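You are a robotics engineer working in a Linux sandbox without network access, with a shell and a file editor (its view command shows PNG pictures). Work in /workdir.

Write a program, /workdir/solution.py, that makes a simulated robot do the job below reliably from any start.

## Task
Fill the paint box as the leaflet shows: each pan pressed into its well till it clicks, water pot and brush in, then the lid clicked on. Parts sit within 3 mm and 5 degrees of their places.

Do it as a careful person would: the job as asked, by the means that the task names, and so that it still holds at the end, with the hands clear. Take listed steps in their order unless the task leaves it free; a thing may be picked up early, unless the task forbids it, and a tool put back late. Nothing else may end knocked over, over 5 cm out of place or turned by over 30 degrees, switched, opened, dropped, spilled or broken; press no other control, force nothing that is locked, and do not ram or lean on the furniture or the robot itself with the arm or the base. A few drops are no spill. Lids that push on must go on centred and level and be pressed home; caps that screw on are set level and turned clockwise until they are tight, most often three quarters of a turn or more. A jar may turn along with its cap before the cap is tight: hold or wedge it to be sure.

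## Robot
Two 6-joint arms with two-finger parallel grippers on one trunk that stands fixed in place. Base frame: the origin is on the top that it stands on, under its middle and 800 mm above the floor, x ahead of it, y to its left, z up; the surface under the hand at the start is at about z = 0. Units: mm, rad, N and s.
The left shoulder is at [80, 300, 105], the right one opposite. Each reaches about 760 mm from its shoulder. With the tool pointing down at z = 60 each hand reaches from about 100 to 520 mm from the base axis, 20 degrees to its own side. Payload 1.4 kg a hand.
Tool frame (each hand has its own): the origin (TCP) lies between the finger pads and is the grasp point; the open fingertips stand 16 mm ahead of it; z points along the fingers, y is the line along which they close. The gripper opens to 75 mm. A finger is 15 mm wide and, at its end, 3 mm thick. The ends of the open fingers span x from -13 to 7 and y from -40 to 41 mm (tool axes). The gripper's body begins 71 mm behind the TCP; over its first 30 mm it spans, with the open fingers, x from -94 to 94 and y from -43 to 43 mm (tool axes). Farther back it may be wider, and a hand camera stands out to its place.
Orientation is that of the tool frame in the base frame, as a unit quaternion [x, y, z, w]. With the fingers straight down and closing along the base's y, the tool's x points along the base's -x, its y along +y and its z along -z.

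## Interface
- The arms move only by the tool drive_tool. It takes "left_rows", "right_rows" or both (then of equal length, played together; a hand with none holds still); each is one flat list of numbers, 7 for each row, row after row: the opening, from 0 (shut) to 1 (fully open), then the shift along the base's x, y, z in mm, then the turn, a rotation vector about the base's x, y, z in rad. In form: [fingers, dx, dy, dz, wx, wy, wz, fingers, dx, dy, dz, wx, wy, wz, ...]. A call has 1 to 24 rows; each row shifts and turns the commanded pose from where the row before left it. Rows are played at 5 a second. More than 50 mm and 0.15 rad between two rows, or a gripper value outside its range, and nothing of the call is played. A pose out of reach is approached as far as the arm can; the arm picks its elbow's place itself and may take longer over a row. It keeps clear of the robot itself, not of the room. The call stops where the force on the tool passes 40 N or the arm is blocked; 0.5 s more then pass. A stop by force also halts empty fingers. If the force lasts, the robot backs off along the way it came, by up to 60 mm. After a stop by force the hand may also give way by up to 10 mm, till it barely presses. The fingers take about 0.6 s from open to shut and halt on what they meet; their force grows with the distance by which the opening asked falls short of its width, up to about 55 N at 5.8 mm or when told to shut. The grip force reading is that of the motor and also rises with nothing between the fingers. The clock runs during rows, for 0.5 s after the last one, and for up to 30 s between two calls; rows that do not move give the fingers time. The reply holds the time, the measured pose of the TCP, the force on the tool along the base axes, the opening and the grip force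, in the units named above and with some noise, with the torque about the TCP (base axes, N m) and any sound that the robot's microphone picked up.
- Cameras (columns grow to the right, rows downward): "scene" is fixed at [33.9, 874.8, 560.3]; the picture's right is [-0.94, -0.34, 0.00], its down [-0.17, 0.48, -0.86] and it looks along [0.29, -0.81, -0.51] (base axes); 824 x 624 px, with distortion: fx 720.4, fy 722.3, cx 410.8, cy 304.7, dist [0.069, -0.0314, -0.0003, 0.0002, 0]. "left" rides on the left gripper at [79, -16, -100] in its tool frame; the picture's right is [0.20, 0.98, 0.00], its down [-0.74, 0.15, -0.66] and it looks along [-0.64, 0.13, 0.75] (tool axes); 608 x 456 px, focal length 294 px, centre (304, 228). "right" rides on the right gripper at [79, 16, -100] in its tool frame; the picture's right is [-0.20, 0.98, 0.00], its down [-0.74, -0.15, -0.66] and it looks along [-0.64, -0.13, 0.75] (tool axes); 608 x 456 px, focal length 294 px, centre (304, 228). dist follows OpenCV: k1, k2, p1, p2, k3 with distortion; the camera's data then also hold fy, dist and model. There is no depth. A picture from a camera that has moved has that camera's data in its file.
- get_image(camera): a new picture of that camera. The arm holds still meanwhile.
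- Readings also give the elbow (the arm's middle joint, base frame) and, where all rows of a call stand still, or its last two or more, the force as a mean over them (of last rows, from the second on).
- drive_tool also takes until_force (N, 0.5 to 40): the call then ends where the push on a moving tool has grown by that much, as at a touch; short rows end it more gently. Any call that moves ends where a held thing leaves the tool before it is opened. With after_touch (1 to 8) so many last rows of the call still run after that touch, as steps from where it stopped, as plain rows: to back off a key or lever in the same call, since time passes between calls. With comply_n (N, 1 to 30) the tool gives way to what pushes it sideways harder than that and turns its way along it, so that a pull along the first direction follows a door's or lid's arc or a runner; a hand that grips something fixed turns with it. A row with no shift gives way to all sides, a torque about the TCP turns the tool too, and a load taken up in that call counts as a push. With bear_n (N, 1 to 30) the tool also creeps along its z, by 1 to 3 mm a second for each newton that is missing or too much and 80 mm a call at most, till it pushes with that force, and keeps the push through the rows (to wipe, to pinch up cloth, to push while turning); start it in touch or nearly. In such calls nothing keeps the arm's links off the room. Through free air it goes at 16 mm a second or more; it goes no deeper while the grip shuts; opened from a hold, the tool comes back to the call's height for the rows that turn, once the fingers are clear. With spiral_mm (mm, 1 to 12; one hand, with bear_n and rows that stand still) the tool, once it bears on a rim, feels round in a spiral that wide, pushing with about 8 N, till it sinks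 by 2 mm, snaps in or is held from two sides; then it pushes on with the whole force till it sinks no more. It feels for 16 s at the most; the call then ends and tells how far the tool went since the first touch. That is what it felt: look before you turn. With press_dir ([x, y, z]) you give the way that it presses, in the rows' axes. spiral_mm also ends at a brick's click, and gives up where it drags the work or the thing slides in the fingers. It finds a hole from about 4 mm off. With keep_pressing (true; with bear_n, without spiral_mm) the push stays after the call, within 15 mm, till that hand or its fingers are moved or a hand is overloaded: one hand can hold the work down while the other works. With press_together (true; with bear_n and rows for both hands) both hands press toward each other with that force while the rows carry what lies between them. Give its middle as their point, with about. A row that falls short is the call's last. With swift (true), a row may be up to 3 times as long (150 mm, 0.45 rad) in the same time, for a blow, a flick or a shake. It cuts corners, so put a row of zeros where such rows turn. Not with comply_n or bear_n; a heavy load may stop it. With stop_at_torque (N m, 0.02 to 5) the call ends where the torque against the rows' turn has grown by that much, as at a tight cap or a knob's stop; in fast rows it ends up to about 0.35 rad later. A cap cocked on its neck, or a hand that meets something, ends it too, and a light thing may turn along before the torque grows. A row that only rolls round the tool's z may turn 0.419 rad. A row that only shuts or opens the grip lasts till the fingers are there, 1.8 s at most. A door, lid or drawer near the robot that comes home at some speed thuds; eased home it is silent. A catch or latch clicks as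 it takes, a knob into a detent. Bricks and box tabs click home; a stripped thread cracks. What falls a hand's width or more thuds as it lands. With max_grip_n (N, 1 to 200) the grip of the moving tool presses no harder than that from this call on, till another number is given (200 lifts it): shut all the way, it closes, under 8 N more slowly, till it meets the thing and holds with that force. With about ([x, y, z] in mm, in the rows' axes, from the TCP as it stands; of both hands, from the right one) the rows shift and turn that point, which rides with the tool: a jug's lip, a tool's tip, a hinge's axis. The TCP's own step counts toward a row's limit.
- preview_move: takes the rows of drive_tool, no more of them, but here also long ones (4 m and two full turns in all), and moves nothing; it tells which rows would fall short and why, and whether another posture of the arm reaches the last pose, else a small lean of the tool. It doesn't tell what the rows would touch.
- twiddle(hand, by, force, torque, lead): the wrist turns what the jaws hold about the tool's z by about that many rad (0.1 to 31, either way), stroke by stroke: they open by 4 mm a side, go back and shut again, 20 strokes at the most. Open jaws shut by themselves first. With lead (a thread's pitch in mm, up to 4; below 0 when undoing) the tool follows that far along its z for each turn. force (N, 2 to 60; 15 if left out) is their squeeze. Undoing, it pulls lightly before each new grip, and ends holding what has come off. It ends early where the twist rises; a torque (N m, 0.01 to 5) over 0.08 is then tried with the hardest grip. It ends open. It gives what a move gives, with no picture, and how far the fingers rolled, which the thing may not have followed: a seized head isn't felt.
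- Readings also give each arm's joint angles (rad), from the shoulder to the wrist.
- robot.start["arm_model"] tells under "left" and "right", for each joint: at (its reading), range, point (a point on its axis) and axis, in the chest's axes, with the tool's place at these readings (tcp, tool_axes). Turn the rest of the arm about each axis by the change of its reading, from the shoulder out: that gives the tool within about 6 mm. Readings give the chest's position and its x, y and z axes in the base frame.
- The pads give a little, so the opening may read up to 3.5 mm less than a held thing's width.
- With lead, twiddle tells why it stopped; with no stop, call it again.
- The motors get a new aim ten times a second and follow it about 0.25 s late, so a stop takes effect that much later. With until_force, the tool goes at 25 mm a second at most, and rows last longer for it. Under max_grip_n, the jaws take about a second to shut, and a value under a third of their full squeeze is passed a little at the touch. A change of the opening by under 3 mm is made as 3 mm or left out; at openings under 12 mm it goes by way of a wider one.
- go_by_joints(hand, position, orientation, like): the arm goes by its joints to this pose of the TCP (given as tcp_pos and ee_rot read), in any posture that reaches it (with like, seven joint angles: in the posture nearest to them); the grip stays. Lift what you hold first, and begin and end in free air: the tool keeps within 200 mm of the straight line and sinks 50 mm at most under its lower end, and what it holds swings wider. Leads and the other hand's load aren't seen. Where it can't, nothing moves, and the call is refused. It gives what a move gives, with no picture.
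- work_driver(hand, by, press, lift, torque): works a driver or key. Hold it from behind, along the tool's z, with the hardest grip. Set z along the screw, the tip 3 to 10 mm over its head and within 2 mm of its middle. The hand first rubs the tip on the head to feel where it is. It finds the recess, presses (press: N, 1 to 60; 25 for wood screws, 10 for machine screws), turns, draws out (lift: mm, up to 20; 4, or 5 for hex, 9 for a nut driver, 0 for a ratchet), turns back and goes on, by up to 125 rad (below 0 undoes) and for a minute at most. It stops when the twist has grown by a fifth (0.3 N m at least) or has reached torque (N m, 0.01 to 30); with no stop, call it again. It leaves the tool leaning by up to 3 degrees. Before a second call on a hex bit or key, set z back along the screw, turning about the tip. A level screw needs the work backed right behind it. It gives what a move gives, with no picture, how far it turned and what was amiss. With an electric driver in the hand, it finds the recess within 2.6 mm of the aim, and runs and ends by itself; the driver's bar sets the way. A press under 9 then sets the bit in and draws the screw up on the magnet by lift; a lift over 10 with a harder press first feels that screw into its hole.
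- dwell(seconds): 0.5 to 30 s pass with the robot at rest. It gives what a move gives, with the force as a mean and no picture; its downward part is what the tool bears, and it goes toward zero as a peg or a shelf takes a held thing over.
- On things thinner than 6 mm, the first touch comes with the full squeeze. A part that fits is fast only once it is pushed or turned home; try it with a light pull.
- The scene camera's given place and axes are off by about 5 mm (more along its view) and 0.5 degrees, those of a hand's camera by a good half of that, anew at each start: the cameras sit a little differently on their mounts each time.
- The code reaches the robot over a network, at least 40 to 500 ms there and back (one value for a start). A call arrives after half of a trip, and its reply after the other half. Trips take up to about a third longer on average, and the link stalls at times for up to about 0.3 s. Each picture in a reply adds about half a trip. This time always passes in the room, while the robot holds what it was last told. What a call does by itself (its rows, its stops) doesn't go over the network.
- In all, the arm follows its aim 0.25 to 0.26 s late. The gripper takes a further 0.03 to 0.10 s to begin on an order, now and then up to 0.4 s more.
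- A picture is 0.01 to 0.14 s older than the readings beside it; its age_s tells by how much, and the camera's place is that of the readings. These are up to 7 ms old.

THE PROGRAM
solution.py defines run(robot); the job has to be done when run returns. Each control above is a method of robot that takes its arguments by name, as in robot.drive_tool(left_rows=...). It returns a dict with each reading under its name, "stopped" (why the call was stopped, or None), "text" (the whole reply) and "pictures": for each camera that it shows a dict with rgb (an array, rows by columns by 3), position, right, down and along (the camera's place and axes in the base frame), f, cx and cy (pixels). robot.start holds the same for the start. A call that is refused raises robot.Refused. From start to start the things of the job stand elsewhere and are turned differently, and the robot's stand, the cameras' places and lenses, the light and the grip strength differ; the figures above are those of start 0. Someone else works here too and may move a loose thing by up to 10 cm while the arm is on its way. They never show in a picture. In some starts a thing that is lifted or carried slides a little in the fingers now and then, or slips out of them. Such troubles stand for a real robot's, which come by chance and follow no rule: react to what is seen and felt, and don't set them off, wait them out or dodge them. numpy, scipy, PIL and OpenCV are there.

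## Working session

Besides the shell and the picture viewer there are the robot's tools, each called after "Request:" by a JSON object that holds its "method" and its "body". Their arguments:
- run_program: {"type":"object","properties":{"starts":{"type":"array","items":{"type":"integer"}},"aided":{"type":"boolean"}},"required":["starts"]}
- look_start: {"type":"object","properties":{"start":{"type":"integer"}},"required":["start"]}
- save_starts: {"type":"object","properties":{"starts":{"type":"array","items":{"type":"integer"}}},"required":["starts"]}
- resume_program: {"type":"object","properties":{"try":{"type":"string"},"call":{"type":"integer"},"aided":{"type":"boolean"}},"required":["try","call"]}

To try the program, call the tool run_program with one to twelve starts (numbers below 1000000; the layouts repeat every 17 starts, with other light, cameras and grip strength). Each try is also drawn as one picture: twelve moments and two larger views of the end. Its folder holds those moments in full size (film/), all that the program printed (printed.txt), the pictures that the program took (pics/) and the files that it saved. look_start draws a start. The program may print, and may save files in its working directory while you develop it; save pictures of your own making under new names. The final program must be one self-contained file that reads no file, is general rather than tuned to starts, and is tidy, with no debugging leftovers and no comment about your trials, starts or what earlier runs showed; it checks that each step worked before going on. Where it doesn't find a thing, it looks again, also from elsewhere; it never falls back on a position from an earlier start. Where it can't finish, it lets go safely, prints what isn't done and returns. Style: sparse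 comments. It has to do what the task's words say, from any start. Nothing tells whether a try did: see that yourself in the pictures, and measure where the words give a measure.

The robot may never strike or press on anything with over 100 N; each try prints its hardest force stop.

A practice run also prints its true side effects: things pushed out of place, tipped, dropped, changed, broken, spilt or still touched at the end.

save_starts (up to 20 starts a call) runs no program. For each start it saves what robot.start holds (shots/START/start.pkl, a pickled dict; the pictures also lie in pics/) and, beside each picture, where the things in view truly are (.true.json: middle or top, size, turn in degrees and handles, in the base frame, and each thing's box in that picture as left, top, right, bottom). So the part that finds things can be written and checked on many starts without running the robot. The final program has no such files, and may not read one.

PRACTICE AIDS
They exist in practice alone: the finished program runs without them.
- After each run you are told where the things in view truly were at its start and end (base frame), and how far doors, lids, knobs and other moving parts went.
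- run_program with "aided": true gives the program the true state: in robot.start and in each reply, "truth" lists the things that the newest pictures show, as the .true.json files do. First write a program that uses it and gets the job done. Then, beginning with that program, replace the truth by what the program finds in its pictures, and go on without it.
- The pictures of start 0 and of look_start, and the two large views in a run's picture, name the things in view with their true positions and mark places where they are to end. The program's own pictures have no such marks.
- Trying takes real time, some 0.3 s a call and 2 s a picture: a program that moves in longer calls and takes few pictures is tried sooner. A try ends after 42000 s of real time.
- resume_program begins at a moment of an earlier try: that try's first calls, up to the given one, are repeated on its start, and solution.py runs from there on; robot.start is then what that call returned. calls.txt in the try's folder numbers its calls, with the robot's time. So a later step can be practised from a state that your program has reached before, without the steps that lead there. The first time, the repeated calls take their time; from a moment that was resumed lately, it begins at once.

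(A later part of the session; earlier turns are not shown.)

```bash
cd /workdir && cat src/g_job.py; cat grab.py t24.py t23.py tools_montage.py ed.py
```

```text
class Planner:
    """Chooses the hand and the grasp, and a place to put a thing down between where no grasp serves both ends."""

    def __init__(self, bench, thing):
        self.bench, self.thing = bench, thing

    def rate(self, poses, spare, lift, box_top=0.0, tilt=38, wanted=None):
        """Costs of each arm and grasp for the thing at each pose, with the fingers that much wider than it."""
        thing = self.thing
        tools = np.asarray(poses)[:, None] @ thing.grasps
        costs = np.full((2,) + tools.shape[:2], np.inf)
        leaning = 180 - lean(tools)
        i, g = np.nonzero((leaning < tilt) & (True if wanted is None else wanted))
        if not len(i):
            return costs
        widths = np.round([thing.width(k) for k in range(len(thing.grasps))])[g]
        floor = np.minimum([thing.bottom(T) for T in poses], BOARD_TOP)[i]
        clear = np.zeros(len(i))
        for width in set(widths):
            for k in np.array_split(np.flatnonzero(widths == width), 1 + len(i) // 500):
                X = apply_all(tools[i[k], g[k]], hand_points(width + spare))
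                clear[k] = np.minimum(self.bench.room(X, thing, box_top), 2 + X[..., 2] - floor[k, None]).min(-1)
        i, g, clear = i[clear > 0.5], g[clear > 0.5], clear[clear > 0.5]
        for a, arm in enumerate(self.bench.arms if len(i) else ()):
            room = arm.solve(tools[i, g])[1]
            for other in (raised(tools[i, g], lift), drawn_back(tools[i, g], 0.8 * lift)):
                if (room > 0.025).any():
                    room[room > 0.025] = np.minimum(room[room > 0.025], arm.solve(other[room > 0.025])[1] + 0.02)
            cost = (leaning[i, g] / 30) ** 2 + 2 * ramp(-clear, -9, 0) ** 2 + 1.5 * ramp(-room, -0.12, -0.02) ** 2
            costs[a, i, g] = np.where(room > 0.025, cost, np.inf)
        return costs

    def seat_costs(self):
        thing = self.thing
        costs = self.rate(raised(self.bench.box @ thing.seats, thing.steps[-1][1]), 5, thing.depth + 0.5 * thing.lift, -7, 26)
        return costs + (180 - lean(thing.seats[:, None] @ thing.grasps)) / 25

    def plan(self, T):
        """The arm, the grasp, and either a seat in the box or a pose in which to put the thing down."""
        thing = self.thing
        take = self.rate([T], 14, thing.lift)[:, 0] + thing.failures
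        seats = self.seat_costs()
        total = take[:, None] + seats
        if total.min() < 6:
            a, s, g = np.unravel_index(total.argmin(), total.shape)
            return self.bench.arms[a], g, thing.seats[s], None
        for attitudes in (thing.rests[:1], thing.rests):
            cost, a, g, release = self.detour(take, seats.min(1), attitudes)
            if cost + 2 < total.min():
                return self.bench.arms[a], g, None, release
            if total.min() < np.inf:
                a, s, g = np.unravel_index(total.argmin(), total.shape)
                return self.bench.arms[a], g, thing.seats[s], None
        raise Trouble(f"there is no way to take the {thing.name}")

    def detour(self, take, seat, attitudes):
        """The best first step of a way to the seat that puts the thing down up to three times."""
        thing = self.thing
        rests, releases, owner, extra = [], [], [], []
        for spot, yaw, R in itertools.product(self.bench.free_spots(thing), range(0, 360, 45), attitudes):
            upright = lean(R) < 1
            tips = (0,) if len(thing.rests) == 1 else (0, 16, -16, 30, -30) if upright else (0, 16, -16)
            for axis, tip in [(EX, 0)] + list(itertools.product((EX, EY), tips[1:])):
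                T = flat(spot, yaw) @ turn(axis, tip) @ R
                releases.append(raised(T, BOARD_TOP - thing.bottom(T)))
                owner.append(len(rests))
                extra.append(abs(tip) / 12 + (not upright))
            T = flat(spot, yaw) @ R
            rests.append(raised(T, BOARD_TOP - thing.bottom(T)))
        if not rests:
            return np.inf, 0, 0, None
        rounds = 2 * (len(attitudes) > 1)
        retake = self.rate(rests, 14, thing.lift, wanted=None if rounds else np.isfinite(seat).any(0))
        leave = self.rate(releases, 10, 20, wanted=None if rounds else np.isfinite(take).any(0)) + np.array(extra)[:, None]
        value = (retake + seat[:, None]).min((0, 2))
        for _ in range(rounds):
            onward = (leave + value[owner, None]).min(1) + 3
            value = np.minimum(value, (retake + onward[:, None]).min((0, 2)))
        total = take[:, None] + leave + value[owner, None]
        a, r, g = np.unravel_index(total.argmin(), total.shape)
        return total.min(), a, g, releases[r]


class Job:
    def __init__(self, robot):
        self.bench = Bench(robot)

    def stow(self, thing):
        """Brings one thing to its place, starting afresh from a look at it whenever a step has not worked."""
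        for _ in range(14):
            try:
                self.advance(thing)
            except Trouble as trouble:
                print(f"{thing.name}: {trouble}")
                self.recover()
            if thing.seated:
                return
        raise Trouble(f"the {thing.name} would not go into its place")

    def advance(self, thing):
        bench = self.bench
        T = bench.find(thing)
        if apart(thing.like(T, bench.box @ thing.seat), bench.box @ thing.seat)[0] < 8 and self.finish(thing):
            return
        arm, g, seat, release = Planner(bench, thing).plan(T)
        thing.failures[bench.arms.index(arm), g] += 0.7
        self.pick(arm, thing, T, g)
        if seat is None:
            self.put_down(arm, release)
        else:
            self.insert(arm, seat)
            self.finish(thing, arm)

    def pick(self, arm, thing, T, g):
        bench, grasp, width = self.bench, thing.grasps[g], thing.width(g)
        arm.grip = (width + 14) / 75
        bench.travel(arm, drawn_back(T @ grasp, 0.8 * thing.lift))
        view = arm.look()
        bench.notice(view, thing)
        again = [s for s in thing.leads if s.eye is view.eye and s.mark > 0.3]
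        again.append(thing.fit(view, T, Prior(T, 6, 3)))
        again = [s._replace(T=thing.like(s.T, T)) for s in again]
        best = max(again, key=lambda s: s.edges * (1 + 0.15 * (apart(s.T, T) < (12, 12)).all()))
        if best.mark < 0.3 or (apart(best.T, T) > (12, 12)).any():
            raise Trouble("it does not lie as it seemed to")
        T = flat(best.T[:3, 3], heading(best.T)) if lean(T) < 2 and lean(best.T) < thing.slight else best.T
        arm.move(drawn_back(T @ grasp, 16), 10)
        arm.place(T @ grasp, 6)
        hold = inv(arm.tool) @ T
        arm.fingers(0, thing.squeeze)
        arm.load, thing.leads, thing.clicked = thing, [], False
        arm.hold = pose((hold[0, 3], 0, hold[2, 3]), grasp[:3, :3].T)
        arm.width = width
        self.check_grip(arm)
        arm.rise(thing.lift)
        self.check_grip(arm)

    def check_grip(self, arm):
        if not -5 < arm.gap - arm.width < 2.5:
            raise Trouble("the fingers do not hold it as they should")

    def view_load(self, arm):
        """Measures how the thing sits in the fingers, where it may have slid. Gives the picture."""
        self.check_grip(arm)
        thing, view, tool = arm.load, arm.look(), arm.tool
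        T = tool @ arm.hold
        best = thing.fit(view, T, Prior(T, (2.5, 0.6, 2), (1, 5, 1.5), tool[:3, :3]))
        for x, z, pitch in itertools.product((-5, 0, 5), (0, 5), (-14, 0, 14)):
            guess = tool @ pose((x, 0, 12 + z)) @ turn(EY, pitch) @ pose((0, 0, -12)) @ arm.hold
            other = thing.fit(view, guess, Prior(guess, (3, 0.6, 3), (1, 7, 1.5), tool[:3, :3]))
            best = other if other.edges > 1.2 * best.edges else best
        if best.mark < 0.25:
            raise Trouble("it cannot be made out in the fingers")
        arm.hold = inv(tool) @ best.T
        for part in thing.parts:
            view.hide(apply(best.T, part.hull), 4)
        return view

    def let_go(self, arm, spare=12):
        thing, T = arm.load, arm.tool @ arm.hold
        arm.load = None
        arm.fingers(arm.width + spare)
        thing.leads = [Sighting(T, 0.5, 0.0, T[:3, 3])]
        arm.move(drawn_back(arm.tool, 14), 7, 0)
        arm.rise(thing.lift)

    def put_down(self, arm, release):
        bench, thing = self.bench, arm.load
        bench.travel(arm, raised(release @ inv(arm.hold), 20))
        bench.notice(self.view_load(arm))
        if bench.room(apply(release, thing.shell())).min() < 3:
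            raise Trouble("its new place is taken")
        arm.move(raised(release, 0.5) @ inv(arm.hold), 5)
        self.let_go(arm)

    def insert(self, arm, seat):
        """Sets one corner in with a margin, draws it against the walls, lowers the rest and presses."""
        bench, thing = self.bench, arm.load
        box = bench.box

        def on_way(entry, shift, height, share):
            corner, way, tilt = entry
            return box @ seat @ pose(corner + shift * way + height * EZ, spin(share * tilt)) @ pose(-corner) @ inv(arm.hold)

        def merit(entry):
            poses = np.array([on_way(entry, first, height, 1) for height in (thing.steps[0][1], thing.lift)])
            X = apply_all(poses, hand_points(arm.gap))
            return min(arm.solve(poses)[1].min() * 100, 8) + min(bench.room(X, box_top=-3).min(), 6) + bench.random.uniform(0, 0.5)

        first = thing.steps[0][0]
        entry = max(thing.entries(), key=merit)
        bench.travel(arm, on_way(entry, first, thing.lift, 1))
        for height in (12, 4, None):
            box = bench.sight_box(self.view_load(arm))
            if box is None:
                raise Trouble("the box cannot be made out")
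            if height:
                arm.place(on_way(entry, first, thing.depth + height, 1), 8, 1.5 if height > 4 else 0.8)
        arm.place(on_way(entry, *thing.steps[0]), 2, 0.8, 2)
        clicks = arm.clicks
        for step in thing.steps[1:]:
            arm.move(on_way(entry, *step), 1.5)
        bench.calibration.loosen()
        if thing.forces and arm.clicks == clicks:
            arm.press((arm.tool @ arm.hold)[:3, 3], thing.forces)
        thing.clicked = arm.clicks > clicks
        self.let_go(arm, 5)

    def misfit(self, thing, view):
        """How far a thing is from its place in the box, as a share of what is allowed."""
        hidden = view.hidden.copy()
        box = self.bench.sight_box(view, also=thing)
        if box is None:
            return np.inf
        view.hidden = hidden
        seat = box @ thing.seat
        s = thing.fit(view, seat, Prior(seat, 3, 5), thing.depth - thing.half[2] + 0.5)
        return max(apart(thing.like(s.T, seat), seat) / (3, 6)) if s.mark > 0.3 else np.inf

    def finish(self, thing, arm=None):
        """Checks that a thing is in its place, and presses it home with the fingertips if it has not clicked."""
        bench = self.bench
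        point = apply(bench.box @ thing.seat, thing.aim)
        arm = arm or bench.nearest(point)
        for twist in (0, 50):
            misfit = self.misfit(thing, bench.see(arm, point, thing.distance, twist))
            if misfit < 1 + thing.clicked:
                break
        else:
            return False
        if thing.clicks and not thing.clicked:
            self.push_home(arm, thing)
            if self.misfit(thing, bench.see(arm, point, thing.distance)) > 1 + thing.clicked:
                return False
        thing.seated, thing.leads = True, []
        return True

    def push_home(self, arm, thing):
        bench = self.bench
        top = apply(bench.box @ thing.seat, (0, 0, thing.hull[:, 2].max()))
        options = np.array([drawn_back(arm.outward(top) @ turn(EY, -a) @ DOWN, 15) for a in range(0, 33, 4)])
        goal = options[np.argmax(np.minimum(arm.solve(raised(options, 20))[1], 0.06))]
        arm.grip = 0.1
        bench.travel(arm, raised(goal, 20))
        arm.place(raised(goal, 6))
        arm.move(goal, 3)
        thing.clicked = arm.press(top, thing.forces + (33,))
        arm.rise(25)

    def recover(self):
        """Frees the hand at work and puts down what it holds."""
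        bench, arm = self.bench, self.bench.busy
        if arm is None:
            return
        thing = arm.load
        if thing and arm.gap < arm.width - 6:
            arm.load = None
            below = np.r_[arm.tool[:2, 3], BOARD_TOP + thing.height]
            thing.leads = [Sighting(pose(below), 0.45, 0.0, below)]
        with contextlib.suppress(Trouble):
            arm.rise(20)
        arm.sync()
        if arm.load:
            self.set_aside(arm)

    def set_aside(self, arm):
        bench, thing = self.bench, arm.load
        T = arm.tool @ arm.hold
        options = []
        for spot, yaw in itertools.product(bench.free_spots(thing, 12), range(0, 360, 30)):
            for R in (np.eye(4), pose(R=T[:3, :3])):
                release = flat(spot, yaw) @ R
                options.append(raised(release, BOARD_TOP + 1 - thing.bottom(release)) @ inv(arm.hold))
        with contextlib.suppress(Trouble):
            if options:
                options = np.array(options)
                good = np.minimum(arm.solve(raised(options, 20))[1] / 0.04, bench.clearance(arm, raised(options, 12)) / 8)
                goal = options[np.argmax(np.minimum(good, 1) - ramp(180 - lean(options), 30, 50))]
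                bench.travel(arm, raised(goal, 20))
                arm.move(goal, 5)
        with contextlib.suppress(Trouble):
            self.let_go(arm)


def run(robot):
    job = Job(robot)
    bench = job.bench
    try:
        bench.explore()
        for thing in bench.things:
            job.stow(thing)
    except Trouble as trouble:
        print(trouble)
        job.recover()
    with contextlib.suppress(Trouble):
        if bench.busy:
            bench.busy.grip = 1.0
            bench.park(bench.busy)
    left = [thing.name for thing in bench.things if not thing.seated]
    print("Not done: " + ", ".join(left) if left else "The paint box is filled and shut.")
"""grab.py RUN [lastcall]: replays a run with its own solution.py; saves the state at every picture to RUN/states.pkl"""
import sys,glob,pickle,os,copy,numpy as np
run=glob.glob('/workdir/runs/'+sys.argv[1]+'*')[0];last=int(sys.argv[2]) if len(sys.argv)>2 else 10**9
class Stop(BaseException):pass
class Replay:
    class Refused(Exception):pass
    def __init__(s):s.f=open(run+'/log.pkl','rb');s.start=pickle.load(s.f)[2];s.n=0
    def __getattr__(s,name):
        def call(**k):
            try:n,kk,r=pickle.load(s.f)
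            except EOFError:raise Stop
            s.n+=1
            if n!=name:print('diverged at',s.n);raise Stop
            if s.n>last:raise Stop
            return r
        return call
os.chdir('/workdir/tmp');ns={};exec(compile(open(run+'/solution.py').read(),'sol','exec'),ns)
R=Replay();S={};B=[]
init=ns['Bench'].__init__
def i2(s,r):init(s,r);B.append(s)
ns['Bench'].__init__=i2
look=ns['Arm'].look
def l2(a):
    v=look(a);b=B[0];f=sys._getframe(1);who=[]
    while f:who.append(f.f_code.co_name);f=f.f_back
    S[R.n]=dict(side=a.side,picture=v.picture,q=v.q,gap=v.gap,bias=a.bias.copy(),mount=a.mount,white=a.white,load=a.load and a.load.name,hold=a.hold,
      box=b.box if b.calibration else None,P=b.calibration.P.copy() if b.calibration else None,biases=[x.bias.copy() for x in b.arms],seated=[t.name for t in b.things if t.seated],
      where={t.name:b.where(t) for t in b.things} if b.calibration else {},truth=dict(ns['_R'][0].truth),who=[w for w in who if w in('view_load','find','pick','finish','survey','calibrate','insert','put_down')])
    return v
ns['Arm'].look=l2
try:ns['run'](R,False)
except Stop:pass
st=dict(R.start);pickle.dump((st,S),open(run+'/states.pkl','wb'));print(len(S),'states')
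from st import *
st,S=states('013');o=[];lab=[]
for n in (60,85,108,181,206,271,450,458):
    j,b,a,v=restore(st,S[n]);T=a.tool@a.hold;s=a.load.fit(v,T,Prior(T,(2.5,.6,2),(1,5,1.5),a.tool[:3,:3]))
    o.append(zoom(v,T[:3,3],70,3,a.load,s.T));lab.append(f'{n} {s.mark:.2f} {s.edges:.0f}')
montage(o,'tmp/m.png',4,labels=lab)
from dev import *
import time
NAMES={'water pot':'little','brush':'short','lid':'paint box lid'}
for k in map(int,sys.argv[1:]):
    st=pickle.load(open(f'shots/{k}/start.pkl','rb'));tr={}
    for f in glob.glob(f'shots/{k}/**/*.true.json',recursive=True):
        j=json.load(open(f));j=j['things'] if isinstance(j,dict) else j
        for t in j:tr[t['name']]=t
    b=Bench(Fake(st));get=lambda th:[t for n,t in tr.items() if n.startswith(NAMES.get(th.name,th.name.split()[0]))][0]
    c=get(b.things[9])['centre'];b.calibration=Calibration(b.arms,flat((c[0]-125,c[1],28),0));b.board=flat((c[0]-75,c[1],0),0)
    for th in b.things:
        t=get(th);T=flat(t['centre'],t['yaw']+(90 if th.name=='lid' else 0))
        if th.name=='lid':T=raised(T,-10)
        if th.name=='brush':T=flat(t['centre'],0)
        if t['tilt']>80:T=T@turn(EY,90)
        th.leads=[Sighting(T,1,1,T[:3,3])]
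    out=[];t0=time.time()
    for th in b.things:
        o=th.name[:3]
        for _ in range(4):
            T=b.where(th)
            try:arm,g,seat,rel=Planner(b,th).plan(T)
            except Trouble as e:o+=' FAIL';break
            o+=f' {arm.side[0]}{th.width(g):.0f}/{180-lean(th.grasps[g]):.0f}'
            if seat is not None:break
            o+=f'>({rel[0,3]:.0f},{rel[1,3]:.0f},l{lean(rel):.0f})'
            R=flat(rel[:3,3],heading(rel)) if lean(rel)<40 else rel
            th.leads=[Sighting(raised(R,9-th.bottom(R)),1,1,R[:3,3])]
        th.seated=True;out.append(o)
    print(k,c[:2],' | '.join(out),f'{time.time()-t0:.0f}s',flush=True)
import sys,cv2,numpy as np
def montage(files,out,cols=2,scale=1.0,crop=None,labels=None):
    ims=[]
    for i,f in enumerate(files):
        im=cv2.imread(f) if isinstance(f,str) else f
        if crop: im=im[crop[1]:crop[3],crop[0]:crop[2]]
        im=cv2.resize(im,None,fx=scale,fy=scale,interpolation=cv2.INTER_CUBIC if scale>1 else cv2.INTER_AREA)
        t=labels[i] if labels else (f[-28:] if isinstance(f,str) else str(i))
        cv2.putText(im,t,(3,14),0,0.45,(0,0,0),3);cv2.putText(im,t,(3,14),0,0.45,(0,255,255),1)
        ims.append(im)
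    h=max(i.shape[0] for i in ims);w=max(i.shape[1] for i in ims)
    rows=(len(ims)+cols-1)//cols
    M=np.zeros((rows*h,cols*w,3),np.uint8)
    for k,im in enumerate(ims):
        r,c=divmod(k,cols);M[r*h:r*h+im.shape[0],c*w:c*w+im.shape[1]]=im
    cv2.imwrite(out,M)
if __name__=='__main__':
    montage(sys.argv[4:],sys.argv[1],int(sys.argv[2]),float(sys.argv[3]))
def sub(f,*pairs):
    f='/workdir/src/'+{'a':'a_base','b':'b_arm','c':'c_view','d':'d_box','e':'e_things','f':'f_bench','g':'g_job'}[f]+'.py'
    s=open(f).read()
    for a,b in pairs:
        assert a in s,(f,a)
        s=s.replace(a,b)
    open(f,'w').write(s)
def between(f,a,b,new):
    f='/workdir/src/'+{'a':'a_base','b':'b_arm','c':'c_view','d':'d_box','e':'e_things','f':'f_bench','g':'g_job'}[f]+'.py'
    s=open(f).read();i=s.index(a);j=s.index(b,i+1) if b else len(s)
    open(f,'w').write(s[:i]+new+s[j:])
```

```bash
cd /workdir && cat runs/013*/trace.txt | cut -c1-210 | head -330; du -sh runs/* pics; df -h . | tail -1
```

```text
[14 20s] survey left
[27 42s] survey right
[33 60s]    box [-0.6 -9.2  0.8  0.   0.2 -2.2] (423, 0.95)
[33 60s]    box [ 1.2  0.9  0.1 -0.1  0.1 -0. ] (493, 0.99)
[33 60s]    box [-0.6 -1.7  1.4 -0.  -0.4  0.5] (303, 0.9)
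[41 82s]    box [ 0.6 -1.1  0.5  0.2 -0.1  0.4] (464, 0.97)
[41 82s]    box [ 0.7 -0.7 -0.2  0.1 -0.2  0.2] (467, 0.99)
[41 82s]    box [-0.5 -0.2  1.1  0.2 -0.4 -0.3] (316, 0.92)
[41 82s] box [294.6  50.4  28. ] h1 l0 board [345.  50.   0.] h1 l0 [(array([-15.5,  -3.7,   6.1, -38.2, -42.3, -36.9]), array([ 1.8,  2.2, -5.4]), array([ 98.1, 101.2, 100.8], dtype=float32)), (array([ 23.9,  
[41 82s]   yellow pan [350.1 290.9  15.3] h154 l0 [0.67, 0.83] true [344.0, 289.0, 17.0] h-26.0 l0
[41 82s]   orange pan [302.2 199.7  15.9] h160 l0 [0.8] true [294.0, 199.0, 17.0] h159.0 l0
[41 82s]   red pan [415.7 391.    2.5] h123 l0 [0.74] true [409.0, 388.0, 8.0] h122.0 l0
[41 82s]   pink pan [347.3 412.1   7.2] h-4 l0 [0.28, 0.53, 0.67] true [342.0, 410.0, 8.0] h-4.0 l0
[41 82s]   purple pan [215.4 339.3  17.4] h42 l0 [0.87] true [210.0, 339.0, 17.0] h42.0 l0
[41 82s]   blue pan [396.8 277.2  19.6] h24 l0 [0.28, 0.9] true [391.0, 278.0, 17.0] h-157.0 l0
[41 82s]   green pan [353.8 206.8  20.3] h138 l0 [0.39, 0.95] true [348.0, 206.0, 17.0] h-42.0 l0
[41 82s]   brown pan [477.  433.    5.4] h51 l0 [0.35, 0.5, 0.3, 0.72] true [471.0, 431.0, 8.0] h-130.0 l0
[41 82s]   water pot [222.1 229.6  19.4] h2 l0 [0.72] true [215.0, 228.0, 23.0] h83.0 l0
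[41 82s]   brush [420.7  49.6  21.9] h0 l0 [0.75] true [410.0, 50.0, 23.0] h54.0 l90
[41 82s]   lid [ 328.3 -191.4   27.7] h42 l0 [0.43, 0.87] true [317.0, -191.0, 37.0] h131.0 l0
[44 102s]   notice [('[281.6 287.1  19.5] h156 l0', 0.92, 54)]
[46 108s]   notice [('[281.6 287.   16.8] h155 l0', 0.9, 60)]
[46 108s] FOUND yellow pan [281.6 287.   16.8] h155 l0 0.9 true [275.0, 287.0, 17.0] h-25.0 l0
[46 108s] plan left g 75 w 32 pitch 0 picklean 0 seat 0.1s
[48 114s]   notice [('[280.5 287.6  17.5] h154 l0', 0.81, 70)]
[54 125s]  picked gap 32.0 hold-nominal [0.4 0.  1.  0.  0.  0. ]
[54 125s]  > insert
[56 129s]   hold [0.  0.2 0.8 0.  3.5 0.2] 0.88 [326.1 129.9  61.3] h92 l17 true [318.0, 128.0, 59.0] h-89.0 l14
[56 129s]    box [-0.3  0.5  0.6  0.2  0.  -0.3] (282, 0.89)
[58 131s]   hold [ 0.2  0.2 -0.3  0.   0.7  0.1] 0.87 [326.7 130.8  52.9] h91 l15 true [318.0, 129.0, 51.0] h-91.0 l12
[58 131s]    box [ 1.2  0.2  0.5 -0.1 -0.1 -0. ] (251, 0.84)
[60 132s]   hold [-0.2 -0.1  0.3  0.1  0.   0. ] 0.9 [327.8 130.6  44.2] h92 l14 true [319.0, 129.0, 43.0] h-90.0 l11
[60 132s]    box [ 0.9  0.1  0.  -0.1 -0.2  0. ] (245, 0.82)
[67 149s]    * ['heard: snap'] None [[-1.6, -0.9, 14.3], [1.2, -0.6, 0.0]]
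[68 150s]   press True [-0.6, 0.2, 3.7] true [318.0, 130.0, 30.0] h-90.0 l0
[68 150s]   at [ 0.4  0.7  0.1 -0.  -0.1  0.3] true [318.0, 130.0, 30.0] h-90.0 l0
[71 154s]  let go true [318.0, 130.0, 30.0] h-90.0 l0
[73 158s]    box [-0.1  0.8 -1.3  0.   0.1  0.3] (376, 0.95)
[73 158s]   misfit 0.74 true [318.0, 130.0, 30.0] h-90.0 l0
[73 158s] FINISH yellow pan True clicked True cpu 25
[75 161s]   notice [('[300.7 200.3  17.6] h-20 l0', 0.86, 65)]
[75 161s] FOUND orange pan [300.7 200.3  17.6] h-20 l0 0.86 true [294.0, 199.0, 17.0] h159.0 l0
[75 161s] plan left g 105 w 22 pitch 0 picklean 0 seat 0.0s
[77 166s]   notice [('[302.8 199.8  17.3] h159 l0', 0.86, 69)]
[83 176s]  picked gap 20.7 hold-nominal [ 0.9  0.  -0.1  0.   0.   0. ]
[83 176s]  > insert
[85 182s]   !! view_load it cannot be made out in the fingers
[85 182s]   !! insert it cannot be made out in the fingers
[85 182s]  > recover
[87 184s]  > set_aside
[90 193s]   at [  86.7 -177.2   -6.4  -13.6    3.9   30. ] true [404.0, -82.0, 21.0] h121.0 l14
[93 197s]  let go true [403.0, -84.0, 17.0] h121.0 l0
[97 210s]   notice [('[414.3 -82.5  17.8] h121 l0', 0.91, 68)]
[97 210s] FOUND orange pan [414.3 -82.5  17.8] h121 l0 0.91 true [403.0, -84.0, 17.0] h121.0 l0
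[97 210s] plan right g 74 w 32 pitch 12 picklean 12 seat 0.0s
[99 216s]   notice [('[415.5 -80.5  17.1] h121 l0', 0.84, 71), ('[ 320.5 -244.9   30. ] h-163 l77', 0.34, 23)]
[105 226s]  picked gap 32.0 hold-nominal [ 0.1  0.  -2.   0.   0.   0. ]
[105 226s]  > insert
[108 236s]   hold [ 3.5 -0.4 -3.4 -0.1  5.8 -0.3] 0.77 [326.   87.3  70.5] h-89 l10 true [320.0, 88.0, 68.0] h-89.0 l15
[108 236s]    box [-1.5  1.5  0.4  0.2  0.1 -0.1] (277, 0.95)
[112 240s]   hold [-3.8 -0.4  5.4  0.  -6.8 -0. ] 0.8 [326.7 100.9  50.8] h-87 l21 true [317.0, 98.0, 51.0] h-88.0 l20
[112 240s]    box [ 0.8  0.2 -0.   0.2  0.2 -0.3] (265, 0.9)
[116 244s]   hold [ 0.1  0.  -0.3 -0.1 -0.7  0. ] 0.86 [328.9  91.5  44.9] h-89 l15 true [321.0, 87.0, 45.0] h-90.0 l14
[116 244s]    box [-1.   1.5  0.1  0.1  0.2  0.1] (274, 0.91)
[125 264s]    * ['heard: snap'] None [[3.6, 1.6, 1.2], [-0.6, 0.0, 18.9]]
[126 265s]   press True [-5.2, -6.7, -1.8] true [318.0, 92.0, 30.0] h-90.0 l0
[126 265s]   at [ 0.2  1.  -0.4  0.   0.2 -0.1] true [318.0, 92.0, 30.0] h-90.0 l0
[129 269s]  let go true [318.0, 92.0, 30.0] h-90.0 l0
[131 273s]    box [ 1.  -1.1  0.9 -0.   0.2 -0.1] (256, 0.92)
[131 273s]   misfit 0.83 true [318.0, 92.0, 30.0] h-90.0 l0
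[131 273s] FINISH orange pan True clicked True cpu 31
[134 282s]   notice [('[415.9 389.3   6.5] h122 l0', 0.85, 66), ('[459.5 594.3  29.7] h-93 l71', 0.55, 33)]
[134 282s] FOUND red pan [415.9 389.3   6.5] h122 l0 0.85 true [409.0, 388.0, 8.0] h122.0 l0
[134 282s] plan left g 75 w 32 pitch 0 picklean 0 seat 0.0s
[136 287s]   notice [('[416.4 390.2   7.1] h122 l0', 0.9, 77)]
[140 294s]  picked gap 32.0 hold-nominal [-0.5  0.   0.1  0.   0.   0. ]
[140 294s]  > insert
[142 299s]   hold [ 2.2  0.2  0.1  0.2  4.4 -0.4] 0.92 [326.3  56.5  62.6] h91 l11 true [317.0, 55.0, 62.0] h91.0 l14
[142 299s]    box [ 0.5 -0.5  0.5  0.3 -0.1 -0.2] (272, 0.95)
[145 302s]   hold [-0.8  0.2  1.1  0.1 -6.5  0. ] 0.95 [328.4  52.8  52.8] h92 l20 true [317.0, 52.0, 53.0] h91.0 l17
[145 302s]    box [ 0.2  0.4  0.4  0.  -0.2  0. ] (275, 0.95)
[148 305s]   hold [-0.3  0.2  0.4 -0.  -1.1 -0.1] 0.92 [327.7  55.2  44.8] h92 l15 true [318.0, 56.0, 45.0] h91.0 l12
[148 305s]    box [-0.6 -0.9  0.2  0.3 -0.1 -0.3] (287, 0.95)
[157 323s]    * ['heard: snap'] None [[-0.9, 1.5, 18.2], [1.4, -1.0, 0.9]]
[158 325s]   press True [-4.1, 4.8, -0.1] true [318.0, 54.0, 30.0] h90.0 l1
[158 325s]   at [-0.5  0.2 -0.1  0.6 -0.2  0.2] true [318.0, 54.0, 30.0] h90.0 l1
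[161 329s]  let go true [318.0, 54.0, 30.0] h90.0 l0
[163 333s]    box [-0.5 -0.4 -0.5 -0.3  0.4  0.4] (275, 0.91)
[163 333s]   misfit 1.05 true [318.0, 54.0, 30.0] h90.0 l0
[163 333s] FINISH red pan True clicked True cpu 34
[165 337s]   notice [('[348.6 411.1   7.3] h176 l0', 0.55, 53)]
[167 342s]   notice [('[349.  411.6   6.8] h-4 l0', 0.86, 60)]
[167 342s] FOUND pink pan [349.  411.6   6.8] h-4 l0 0.86 true [342.0, 410.0, 8.0] h-4.0 l0
[167 342s] plan left g 105 w 22 pitch 0 picklean 0 seat 0.0s
[170 350s]   notice [('[350.9 411.6   5.6] h-4 l0', 0.81, 64)]
[175 358s]  picked gap 21.1 hold-nominal [ 0.5  0.  -0.9  0.   0.   0. ]
[175 358s]  > insert
[178 365s]   hold [ 0.5  0.6 -0.1  0.  -2.5  0.3] 0.37 [328.1  18.9  64. ] h91 l13 true [319.0, 20.0, 65.0] h91.0 l14
[178 365s]    box [-2.4 -1.7 -0.8 -0.2  0.4 -0.2] (302, 0.99)
[181 368s]   !! view_load it cannot be made out in the fingers
[181 368s]   !! insert it cannot be made out in the fingers
[181 368s]  > recover
[183 371s]  > set_aside
[185 376s]   at [ -87.2 -112.1    1.1  -12.3   10.6    0.2] true [232.0, -94.0, 31.0] h92.0 l18
[188 380s]  let go true [233.0, -93.0, 17.0] h77.0 l0
[191 389s]   notice [('[245.7 -94.6  18. ] h78 l0', 0.93, 73)]
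[191 389s] FOUND pink pan [245.7 -94.6  18. ] h78 l0 0.93 true [233.0, -93.0, 17.0] h77.0 l0
[191 389s] plan right g 45 w 22 pitch 0 picklean 0 seat 0.0s
[193 395s]   notice [('[249.3 -92.9  18.5] h78 l0', 0.76, 63)]
[197 403s]  picked gap 20.7 hold-nominal [0.8 0.  0.  0.  0.  0. ]
[197 403s]  > insert
[200 410s]   hold [-0.4 -0.3  0.4 -0.  -0.6 -0.5] 0.34 [330.2  15.2  62.8] h-88 l14 true [320.0, 14.0, 63.0] h-89.0 l14
[200 410s]    box [ 0.6  0.7 -0.9 -0.1  0.5 -0.2] (186, 0.98)
[202 412s]   hold [ 0.5  0.1 -0.8 -0.1  4.3  0.1] 0.34 [330.6  17.   50.5] h-89 l12 true [320.0, 16.0, 50.0] h-89.0 l13
[202 412s]    box [ 0.5  0.6 -1.1  0.1  0.2 -0.2] (184, 0.94)
[206 416s]   hold [-0.   0.1 -0.   0.1  0.4  0.1] 0.42 [330.5  17.4  41.7] h-89 l14 true [322.0, 15.0, 40.0] h-90.0 l16
[206 416s]    box [-1.6  1.8 -0.2  0.3  0.1  0.1] (172, 0.93)
[215 435s]    * ['heard: snap'] None [[2.3, 1.2, 2.0], [-0.2, -1.4, 19.3]]
[216 436s]   press True [1.9, -0.2, 2.1] true [318.0, 16.0, 30.0] h-90.0 l0
[216 436s]   at [-2.7  1.1  1.3  0.1  0.3 -0. ] true [318.0, 16.0, 30.0] h-90.0 l0
[219 441s]  let go true [318.0, 16.0, 30.0] h-90.0 l0
[221 444s]    box [-2.  -0.1 -0.  -0.1  0.1  0.3] (292, 0.9)
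[221 444s]   misfit 1.28 true [318.0, 16.0, 30.0] h-90.0 l0
[221 444s] FINISH pink pan True clicked True cpu 40
[224 452s]   notice [('[217.1 340.5  16.8] h42 l0', 0.92, 73)]
[224 452s] FOUND purple pan [217.1 340.5  16.8] h42 l0 0.92 true [210.0, 339.0, 17.0] h42.0 l0
[224 452s] plan left g 15 w 32 pitch 0 picklean 0 seat 0.0s
[226 455s]   notice [('[216.8 340.9  16.4] h42 l0', 0.89, 71)]
[230 462s]  picked gap 32.0 hold-nominal [-0.9  0.  -0.5  0.   0.   0. ]
[230 462s]  > insert
[233 469s]   hold [ 0.8  0.3  0.9  0.1  1.5 -0. ] 0.96 [277.8 130.8  60. ] h-88 l15 true [268.0, 130.0, 59.0] h-89.0 l14
[233 469s]    box [-0.2  0.   0.9 -0.   0.6 -0.6] (136, 0.84)
[236 472s]   hold [-0.   0.1  0.   0.1  0.2 -0. ] 0.96 [280.4 129.7  54. ] h-89 l14 true [269.0, 129.0, 53.0] h-90.0 l12
[236 472s]    box [ 1.  -0.7  0.3 -0.3 -0.4  0.1] (133, 0.81)
[239 475s]   hold [ 0.1 -0.  -0.1  0.1  0.1  0.1] 0.96 [281.1 130.7  43.7] h-88 l14 true [270.0, 130.0, 43.0] h-89.0 l13
[239 475s]    box [ 0.9  0.3  1.4 -0.4  0.7 -0.1] (113, 0.74)
[248 493s]    * ['heard: snap'] None [[0.7, -1.5, 17.0], [2.9, -1.3, 1.0]]
[249 494s]   press True [0.8, -3.3, -0.4] true [269.0, 130.0, 30.0] h-90.0 l1
[249 494s]   at [ 0.2 -0.7  0.1 -1.1  0.3 -0.1] true [269.0, 130.0, 30.0] h-90.0 l1
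[252 498s]  let go true [269.0, 130.0, 30.0] h-90.0 l0
[254 502s]    box [ 0.1  0.8 -1.   0.2  0.1  0.3] (217, 0.87)
[254 502s]   misfit 1.03 true [269.0, 130.0, 30.0] h-90.0 l0
[254 502s] FINISH purple pan True clicked True cpu 42
[256 505s]   notice [('[399.4 280.2  15.8] h24 l0', 0.88, 70)]
[256 505s] FOUND blue pan [399.4 280.2  15.8] h24 l0 0.88 true [391.0, 278.0, 17.0] h-157.0 l0
[256 505s] plan left g 105 w 22 pitch 0 picklean 0 seat 0.0s
[258 510s]   notice [('[400.8 280.3  16.5] h23 l0', 0.89, 71)]
[262 517s]  picked gap 21.1 hold-nominal [ 0.  0. -1.  0.  0.  0.]
[262 517s]  > insert
[264 522s]   hold [-0.2  0.7  2.5  0.  -0.5  0.3] 0.74 [280.9  92.6  60.3] h90 l14 true [269.0, 95.0, 62.0] h-91.0 l13
[264 522s]    box [-1.8 -2.7  0.3  0.   0.1 -0.1] (324, 0.99)
[267 525s]   hold [-0.5  0.2  0.7 -0.  -0.6 -0.1] 0.76 [280.7  90.4  52.3] h90 l15 true [268.0, 91.0, 55.0] h-90.0 l14
[267 525s]    box [-0.  -0.8  0.1 -0.1 -0.   0. ] (319, 0.99)
[271 529s]   hold [ 0.7  0.1 -1.1 -0.1  0.4  0.1] 0.74 [280.3  90.6  43.9] h90 l14 true [268.0, 91.0, 46.0] h-91.0 l13
[271 529s]    box [ 0.4 -0.5  0.  -0.1  0.   0.2] (319, 0.99)
[283 552s]   press False [1.8, 1.5, 3.6] true [266.0, 92.0, 35.0] h-89.0 l3
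[283 552s]   at [-2.7 -0.   2.6  0.4  1.  -0. ] true [266.0, 92.0, 35.0] h-89.0 l3
[286 556s]  let go true [267.0, 91.0, 33.0] h-90.0 l12
[288 559s]    box [-0.4 -1.  -1.1 -0.1 -0.2 -0.4] (212, 0.85)
[288 559s]   misfit 1.7 true [267.0, 91.0, 33.0] h-90.0 l12
[290 564s]    box [ 1.   0.6 -0.6 -0.  -0.2  0.3] (290, 0.97)
[290 564s]   misfit 1.4 true [267.0, 91.0, 33.0] h-90.0 l12
[290 564s] FINISH blue pan False clicked False cpu 45
[292 568s]   notice [('[277.3  91.2  33.2] h91 l11', 0.87, 72)]
[292 568s] FOUND blue pan [277.3  91.2  33.2] h91 l11 0.87 true [267.0, 91.0, 33.0] h-90.0 l12
[294 571s]    box [ 0.5 -0.2 -0.7 -0.2  0.   0. ] (215, 0.85)
[294 571s]   misfit 1.3 true [267.0, 91.0, 33.0] h-90.0 l12
[296 576s]    box [ 0.4 -0.2 -0.5 -0.1 -0.1  0.1] (291, 0.97)
[296 576s]   misfit 1.35 true [267.0, 91.0, 33.0] h-90.0 l12
[296 576s] FINISH blue pan False clicked False cpu 46
[296 576s] plan right g 46 w 22 pitch 12 picklean 2 seat 0.0s
[300 589s]   notice [('[280.4  91.3  36.4] h91 l13', 0.91, 77)]
[304 596s]  picked gap 20.7 hold-nominal [-0.8  0.   0.3  0.   0.   0. ]
[304 596s]  > insert
[306 599s]   hold [ 0.3 -0.5  0.6 -0.1 -1.5 -0.1] 0.81 [280.2  90.   58.7] h92 l13 true [268.0, 89.0, 55.0] h-89.0 l14
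[306 599s]    box [ 0.2  1.4  2.1  0.3 -0.6 -0.2] (211, 0.89)
[309 602s]   hold [-0.  -0.   0.1 -0.  -0.1 -0. ] 0.74 [281.6  91.8  54.7] h91 l15 true [268.0, 92.0, 52.0] h-89.0 l16
[309 602s]    box [ 1.9  0.5  2.2  0.2 -0.7 -0.4] (218, 0.96)
[311 603s]   hold [-0.1 -0.   0.1 -0.3 -0.4  0. ] 0.81 [282.1  91.3  46.1] h91 l14 true [269.0, 92.0, 43.0] h-89.0 l16
[311 603s]    box [ 2.1  0.4  1.9  0.2 -0.7 -0.3] (208, 0.95)
[321 624s]    * ['heard: snap'] None [[1.9, 1.2, 0.1], [-1.3, -2.5, 23.4]]
[322 625s]   press True [-3.8, -7.3, -0.4] true [269.0, 92.0, 30.0] h-90.0 l0
[322 625s]   at [ 1.9  0.9  2.  -0.1 -0.4 -0.4] true [269.0, 92.0, 30.0] h-90.0 l0
[325 629s]  let go true [269.0, 92.0, 30.0] h-90.0 l0
[327 635s]    box [ 0.2 -1.1  0.9 -0.2  0.5 -0.1] (177, 0.96)
[327 635s]   misfit 0.62 true [269.0, 92.0, 30.0] h-90.0 l0
[327 635s] FINISH blue pan True clicked True cpu 47
[330 644s]   notice [('[358.1 208.   16.6] h138 l0', 0.93, 76)]
[330 644s] FOUND green pan [358.1 208.   16.6] h138 l0 0.93 true [348.0, 206.0, 17.0] h-42.0 l0
[330 644s] plan left g 75 w 32 pitch 0 picklean 0 seat 0.0s
[332 647s]   notice [('[358.1 207.2  16.8] h138 l0', 0.86, 73)]
[338 656s]  picked gap 32.0 hold-nominal [-0.6  0.  -1.6  0.   0.   0. ]
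[338 656s]  > insert
[340 660s]   hold [-0.5  0.2  0.8 -0.  -3.2  0.2] 0.95 [278.1  53.6  61.5] h89 l17 true [266.0, 55.0, 61.0] h-91.0 l14
[340 660s]    box [ 0.3 -0.7  0.4 -0.2  0.1  0. ] (150, 0.94)
[343 663s]   hold [-0.   0.2 -0.2  0.1 -0.9 -0.1] 0.96 [281.1  53.7  52.6] h90 l15 true [270.0, 56.0, 52.0] h-90.0 l11
[343 663s]    box [-0.5 -1.2  0.6 -0.1 -0.3 -0.1] (139, 0.86)
[347 667s]   hold [-0.2  0.   0.4 -0.1  0.2  0.1] 0.92 [280.7  52.5  44.6] h89 l14 true [269.0, 54.0, 44.0] h-90.0 l11
[347 667s]    box [ 0.4 -0.5  1.  -0.3 -0.1  0.1] (144, 0.89)
[356 685s]    * ['heard: snap'] None [[-2.0, 3.5, 17.5], [1.3, -1.9, 0.5]]
[357 687s]   press True [-2.2, 3.2, -0.1] true [269.0, 54.0, 31.0] h-89.0 l3
[357 687s]   at [-0.1 -0.3  0.3  0.2  0.2  0.2] true [269.0, 54.0, 31.0] h-89.0 l3
[360 691s]  let go true [269.0, 54.0, 30.0] h-89.0 l0
[362 694s]    box [-0.2  0.6  1.2 -0.2  0.5  0.1] (233, 0.96)
[362 694s]   misfit 0.84 true [269.0, 54.0, 30.0] h-89.0 l0
[362 694s] FINISH green pan True clicked True cpu 50
[364 699s]   notice [('[478.2 432.6   5.9] h50 l0', 0.89, 75)]
[364 699s] FOUND brown pan [478.2 432.6   5.9] h50 l0 0.89 true [471.0, 431.0, 8.0] h-130.0 l0
[364 699s] plan left g 15 w 32 pitch 0 picklean 0 seat 0.0s
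[366 703s]   notice [('[476.7 433.8   6.1] h51 l0', 0.89, 72), ('[579.8 540.3  12.7] h36 l29', 0.26, 15)]
[372 713s]  picked gap 32.0 hold-nominal [-2.7  0.  -2.1  0.   0.   0. ]
[372 713s]  > insert
[375 721s]   hold [ 0.1  0.2  1.   0.1  1.1 -0.2] 0.94 [280.3  14.1  62. ] h-89 l15 true [269.0, 14.0, 60.0] h91.0 l14
[375 721s]    box [-0.8 -0.5  0.7  0.  -0.4 -0.4] (152, 0.99)
[379 725s]   hold [ 0.1  0.1 -0.1  0.   0.1  0. ] 0.95 [281.1  14.6  52.7] h-89 l15 true [271.0, 15.0, 51.0] h90.0 l13
[379 725s]    box [-0.9 -0.6  0.5 -0.  -0.6 -0.3] (147, 0.97)
[383 729s]   hold [ 0.1 -0.  -0.2 -0.  -0.   0.1] 0.97 [279.6  13.4  43.2] h-89 l15 true [269.0, 14.0, 41.0] h90.0 l13
[383 729s]    box [-0.8 -1.3  1.1 -0.1 -0.4 -0.2] (131, 0.94)
[392 748s]    * ['heard: snap'] None [[2.4, -4.7, 18.5], [0.6, -1.6, 0.3]]
[393 750s]   press True [1.2, -1.7, -0.6] true [269.0, 16.0, 30.0] h90.0 l0
[393 750s]   at [ 0.7 -0.1  1.1 -0.3 -0.8 -0.3] true [269.0, 16.0, 30.0] h90.0 l0
[396 754s]  let go true [269.0, 16.0, 30.0] h90.0 l0
[398 757s]    box [0.5 1.  0.1 0.  0.  0.3] (186, 0.99)
[398 757s]   misfit 0.64 true [269.0, 16.0, 30.0] h90.0 l0
[398 757s] FINISH brown pan True clicked True cpu 53
[400 761s]   notice [('[225.7 229.3  22.8] h-4 l0', 0.4, 49)]
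[402 766s]   notice [('[230.5 238.   11.3] h-2 l24', 0.43, 35)]
[405 774s]   notice [('[226.2 227.9  19.7] h-0 l0', 0.61, 45)]
[407 779s]   notice [('[225.5 229.3  22.6] h-2 l0', 0.39, 50)]
[409 785s]   notice [('[224.8 229.7  21.7] h1 l0', 0.39, 47)]
[421 806s] survey left
[434 834s] survey right
[438 846s]   notice [('[226.5 227.8  22.2] h0 l0', 0.61, 68)]
[438 846s] FOUND water pot [226.5 227.8  22.2] h0 l0 0.61 true [215.0, 228.0, 23.0] h83.0 l0
[438 846s] plan left g 45 w 36 pitch 0 picklean 0 seat 0.2s
[441 855s]   notice [('[226.  229.2  21.1] h-1 l0', 0.41, 51)]
[447 865s]  picked gap 35.4 hold-nominal [ 0.4 -0.  -1.3  0.   0.   0. ]
[447 865s]  > insert
[450 873s]   hold [ 1.1  0.6 -0.9 -0.2 -2.5  0.2] 0.72 [307.7 -24.9  74.3] h-150 l13 true [297.0, -23.0, 73.0] h-67.0 l15
[450 873s]    box [ 0.6 -1.   2.8 -0.1  0.8 -0.4] (132, 0.96)
[454 877s]   hold [-1.  -0.2  1.   0.9 -0.9  0. ] 0.59 [309.7 -28.1  60. ] h-150 l14 true [298.0, -26.0, 60.0] h-67.0 l17
[454 877s]    box [ 0.6  0.2  2.6 -0.   0.5  0.1] (127, 0.97)
[458 881s]   hold [ 0.7  0.1 -0.8 -0.3  0.8 -0.1] 0.56 [309.5 -26.5  52. ] h-150 l16 true [299.0, -23.0, 51.0] h-66.0 l18
[458 881s]    box [-1.  -1.6  1.9 -0.1  0.4 -0.2] (124, 0.98)
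[466 898s]   press False [-3.7, 5.2, 0.9] true [297.0, -26.0, 40.0] h-68.0 l1
[466 898s]   at [-1.5 -2.7  3.3 -0.5  0.8 -0.4] true [297.0, -26.0, 40.0] h-68.0 l1
[469 902s]  let go true [299.0, -26.0, 37.0] h-69.0 l7
[471 906s]    box [-0.7 -0.5 -1.1 -0.1 -0.6  0.6] (92, 1.0)
[471 906s]   misfit 1.2 true [299.0, -26.0, 37.0] h-69.0 l7
[473 910s]    box [ 0.3 -2.2  0.3 -0.4  1.2 -0.3] (167, 0.93)
[473 910s]   misfit inf true [299.0, -26.0, 37.0] h-69.0 l7
[473 910s] FINISH water pot False clicked False cpu 60
[475 914s]   notice [('[310.7 -28.7  37.9] h2 l0', 0.41, 45)]
[477 918s]   notice [('[321.2 -29.9  25. ] h-5 l0', 0.27, 23)]
[479 924s]   notice [('[313.2 -28.5  39.3] h-6 l0', 0.3, 29)]
[481 928s]   notice [('[312.3 -27.4  37. ] h6 l0', 0.35, 40)]
[483 932s]   notice [('[322.5 -25.3  28.3] h-3 l22', 0.31, 31)]
[495 954s] survey left
[508 983s] survey right
[510 988s]   notice [('[321.7 -30.5  28.2] h-4 l25', 0.31, 36)]
[512 992s]   notice [('[321.3 -22.2  39.7] h-15 l51', 0.41, 29)]
[514 996s]   notice [('[315.1 -25.2  54.1] h9 l0', 0.46, 25)]
[516 1002s]   notice [('[322.5 -29.4  28.4] h1 l23', 0.52, 41)]
[518 1006s]   notice [('[321.2 -20.6  28. ] h-0 l25', 0.47, 37)]
[518 1006s] FOUND water pot [321.2 -20.6  28. ] h-0 l25 0.47 true [299.0, -26.0, 37.0] h-69.0 l7
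[518 1006s]   !! plan there is no way to take the water pot
[518 1006s]  > recover
[522 1025s]   notice [('[321.8 -22.2  26.1] h0 l25', 0.49, 44)]
[524 1029s]   notice [('[312.1 -18.3  42.1] h3 l49', 0.65, 45)]
[524 1029s] FOUND water pot [312.1 -18.3  42.1] h3 l49 0.65 true [299.0, -26.0, 37.0] h-69.0 l7
[524 1029s] plan right g 106 w 36 pitch 12 picklean 37 seat 0.2s
[526 1033s]   notice [('[310.8 -19.   32.3] h-1 l0', 0.49, 23)]
[526 1033s]   !! pick it does not lie as it seemed to
[526 1033s]  > recover
[530 1040s]   notice [('[322.6 -23.6  25.5] h3 l25', 0.5, 44)]
[532 1044s]   notice [('[313.5 -21.5  41. ] h2 l26', 0.71, 48)]
[532 1044s] FOUND water pot [313.5 -21.5  41. ] h2 l26 0.71 true [299.0, -26.0, 37.0] h-69.0 l7
[532 1044s] plan right g 105 w 36 pitch 0 picklean 26 seat 0.2s
[534 1048s]   notice [('[312.  -22.9  33.4] h-1 l0', 0.37, 20)]
[534 1048s]   !! pick it does not lie as it seemed to
[534 1048s]  > recover
[538 1054s]   notice [('[322.3 -22.6  25.5] h-2 l25', 0.48, 39)]
[540 1059s]   notice [('[312.4 -18.4  42.4] h3 l48', 0.67, 47)]
[540 1059s] FOUND water pot [312.4 -18.4  42.4] h3 l48 0.67 true [299.0, -26.0, 37.0] h-69.0 l7
[540 1059s] plan right g 107 w 36 pitch 24 picklean 25 seat 0.1s
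[542 1062s]   notice [('[312.3 -23.4  33.2] h-2 l0', 0.38, 23)]
[542 1062s]   !! pick it does not lie as it seemed to
[542 1062s]  > recover
[546 1069s]   notice [('[323.2 -22.7  23.9] h2 l26', 0.48, 39)]
[548 1073s]   notice [('[313.1 -20.9  40.3] h0 l27', 0.67, 46)]
[548 1073s] FOUND water pot [313.1 -20.9  40.3] h0 l27 0.67 true [299.0, -26.0, 37.0] h-69.0 l7
[548 1073s] plan right g 314 w 36 pitch 12 picklean 17 seat 0.1s
[551 1081s]   notice [('[318.9 -32.4  37.2] h10 l36', 0.38, 45)]
[551 1081s]   !! pick it does not lie as it seemed to
[551 1081s]  > recover
[555 1089s]   notice [('[321.9 -20.9  25.2] h5 l25', 0.51, 39)]
[557 1093s]   notice [('[312.1 -18.4  42.3] h1 l48', 0.68, 49)]
[557 1093s] FOUND water pot [312.1 -18.4  42.3] h1 l48 0.68 true [299.0, -26.0, 37.0] h-69.0 l7
[557 1093s] plan right g 313 w 36 pitch 24 picklean 27 seat 0.1s
[560 1102s]   notice [('[314.3 -27.1  31.3] h4 l0', 0.46, 54)]
[560 1102s]   !! pick it does not lie as it seemed to
[560 1102s]  > recover
[565 1112s]   notice [('[314.7 -24.9  34. ] h-2 l13', 0.33, 32)]
[567 1116s]   notice [('[314.9 -23.6  38.5] h5 l18', 0.54, 33)]
[569 1122s]   notice [('[323.  -29.4  26.9] h-3 l23', 0.51, 42)]
[571 1126s]   notice [('[321.6 -19.7  27.1] h7 l25', 0.51, 40)]
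[571 1126s] FOUND water pot [321.6 -19.7  27.1] h7 l25 0.51 true [299.0, -26.0, 37.0] h-69.0 l7
[571 1126s]   !! plan there is no way to take the water pot
[571 1126s]  > recover
[575 1144s]   notice [('[321.4 -22.3  27.1] h-0 l25', 0.47, 41)]
[577 1148s]   notice [('[310.7 -21.6  40.3] h7 l28', 0.68, 47)]
[577 1148s] FOUND water pot [310.7 -21.6  40.3] h7 l28 0.68 true [299.0, -26.0, 37.0] h-69.0 l7
[579 1152s]    box [ 0.2 -1.  -1.4 -0.5  0.4 -0.3] (196, 0.97)
[579 1152s]   misfit inf true [299.0, -26.0, 37.0] h-69.0 l7
[581 1156s]    box [-0.2  0.5  0.4 -0.5 -0.4  0.2] (156, 0.95)
[581 1156s]   misfit 0.98 true [299.0, -26.0, 37.0] h-69.0 l7
[581 1156s] FINISH water pot True clicked False cpu 105
[585 1168s]   notice [('[423.1  51.6  21.6] h1 l0', 0.71, 68)]
[585 1168s] FOUND brush [423.1  51.6  21.6] h1 l0 0.71 true [410.0, 50.0, 23.0] h54.0 l90
[585 1168s] plan left g 37 w 12 pitch 0 picklean 0 seat 0.1s
[587 1172s]   notice [('[421.   51.5  26.6] h1 l5', 0.51, 59)]
[593 1182s]  picked gap 11.6 hold-nominal [-3.9  0.   1.4  0.   0.   0. ]
[593 1182s]  > insert
[595 1186s]   hold [-0.1  1.  -4.3 -0.1  1.7  0.6] 0.4 [246.9  46.7  59.5] h-0 l2 true [234.0, 52.0, 63.0] h98.0 l94
[595 1186s]    box [-0.1 -1.2 -0.4 -0.1 -0.9 -0.4] (69, 0.86)
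[598 1188s]   hold [ 1.2  0.  -0.6 -0.1 -0.6  0. ] 0.38 [248.7  48.1  46.4] h-0 l2 true [234.0, 52.0, 49.0] h73.0 l92
[598 1188s]    box [ 0.8 -0.5  0.8 -0.3 -0.7 -0.1] (64, 0.83)
[602 1192s]   hold [ 0.4 -0.   0.1 -0.1 -1.9  0.5] 0.45 [250.3  47.2  38.5] h0 l2 true [237.0, 51.0, 41.0] h82.0 l93
[602 1192s]    box None (45, 0.76)
[602 1192s]   !! insert the box cannot be made out
1.5M	runs/002_start8
29M	runs/003_start0
98M	runs/004_start2
98M	runs/004_start7
14M	runs/005_start4
63M	runs/006_start4
20M	runs/007_start4
11M	runs/007_start7
7.1M	runs/008_start24
7.1M	runs/008_start4
36M	runs/009_start2
35M	runs/009_start7
49M	runs/010_start22
53M	runs/010_start26
9.8M	runs/011_start26
50M	runs/012_start17
49M	runs/012_start18
47M	runs/012_start20
51M	runs/012_start23
48M	runs/012_start29
49M	runs/012_start30
50M	runs/012_start32
49M	runs/012_start33
1.3G	runs/013_start4
4.0K	pics
/dev/vda        252G  3.9G   78G   5% /
```

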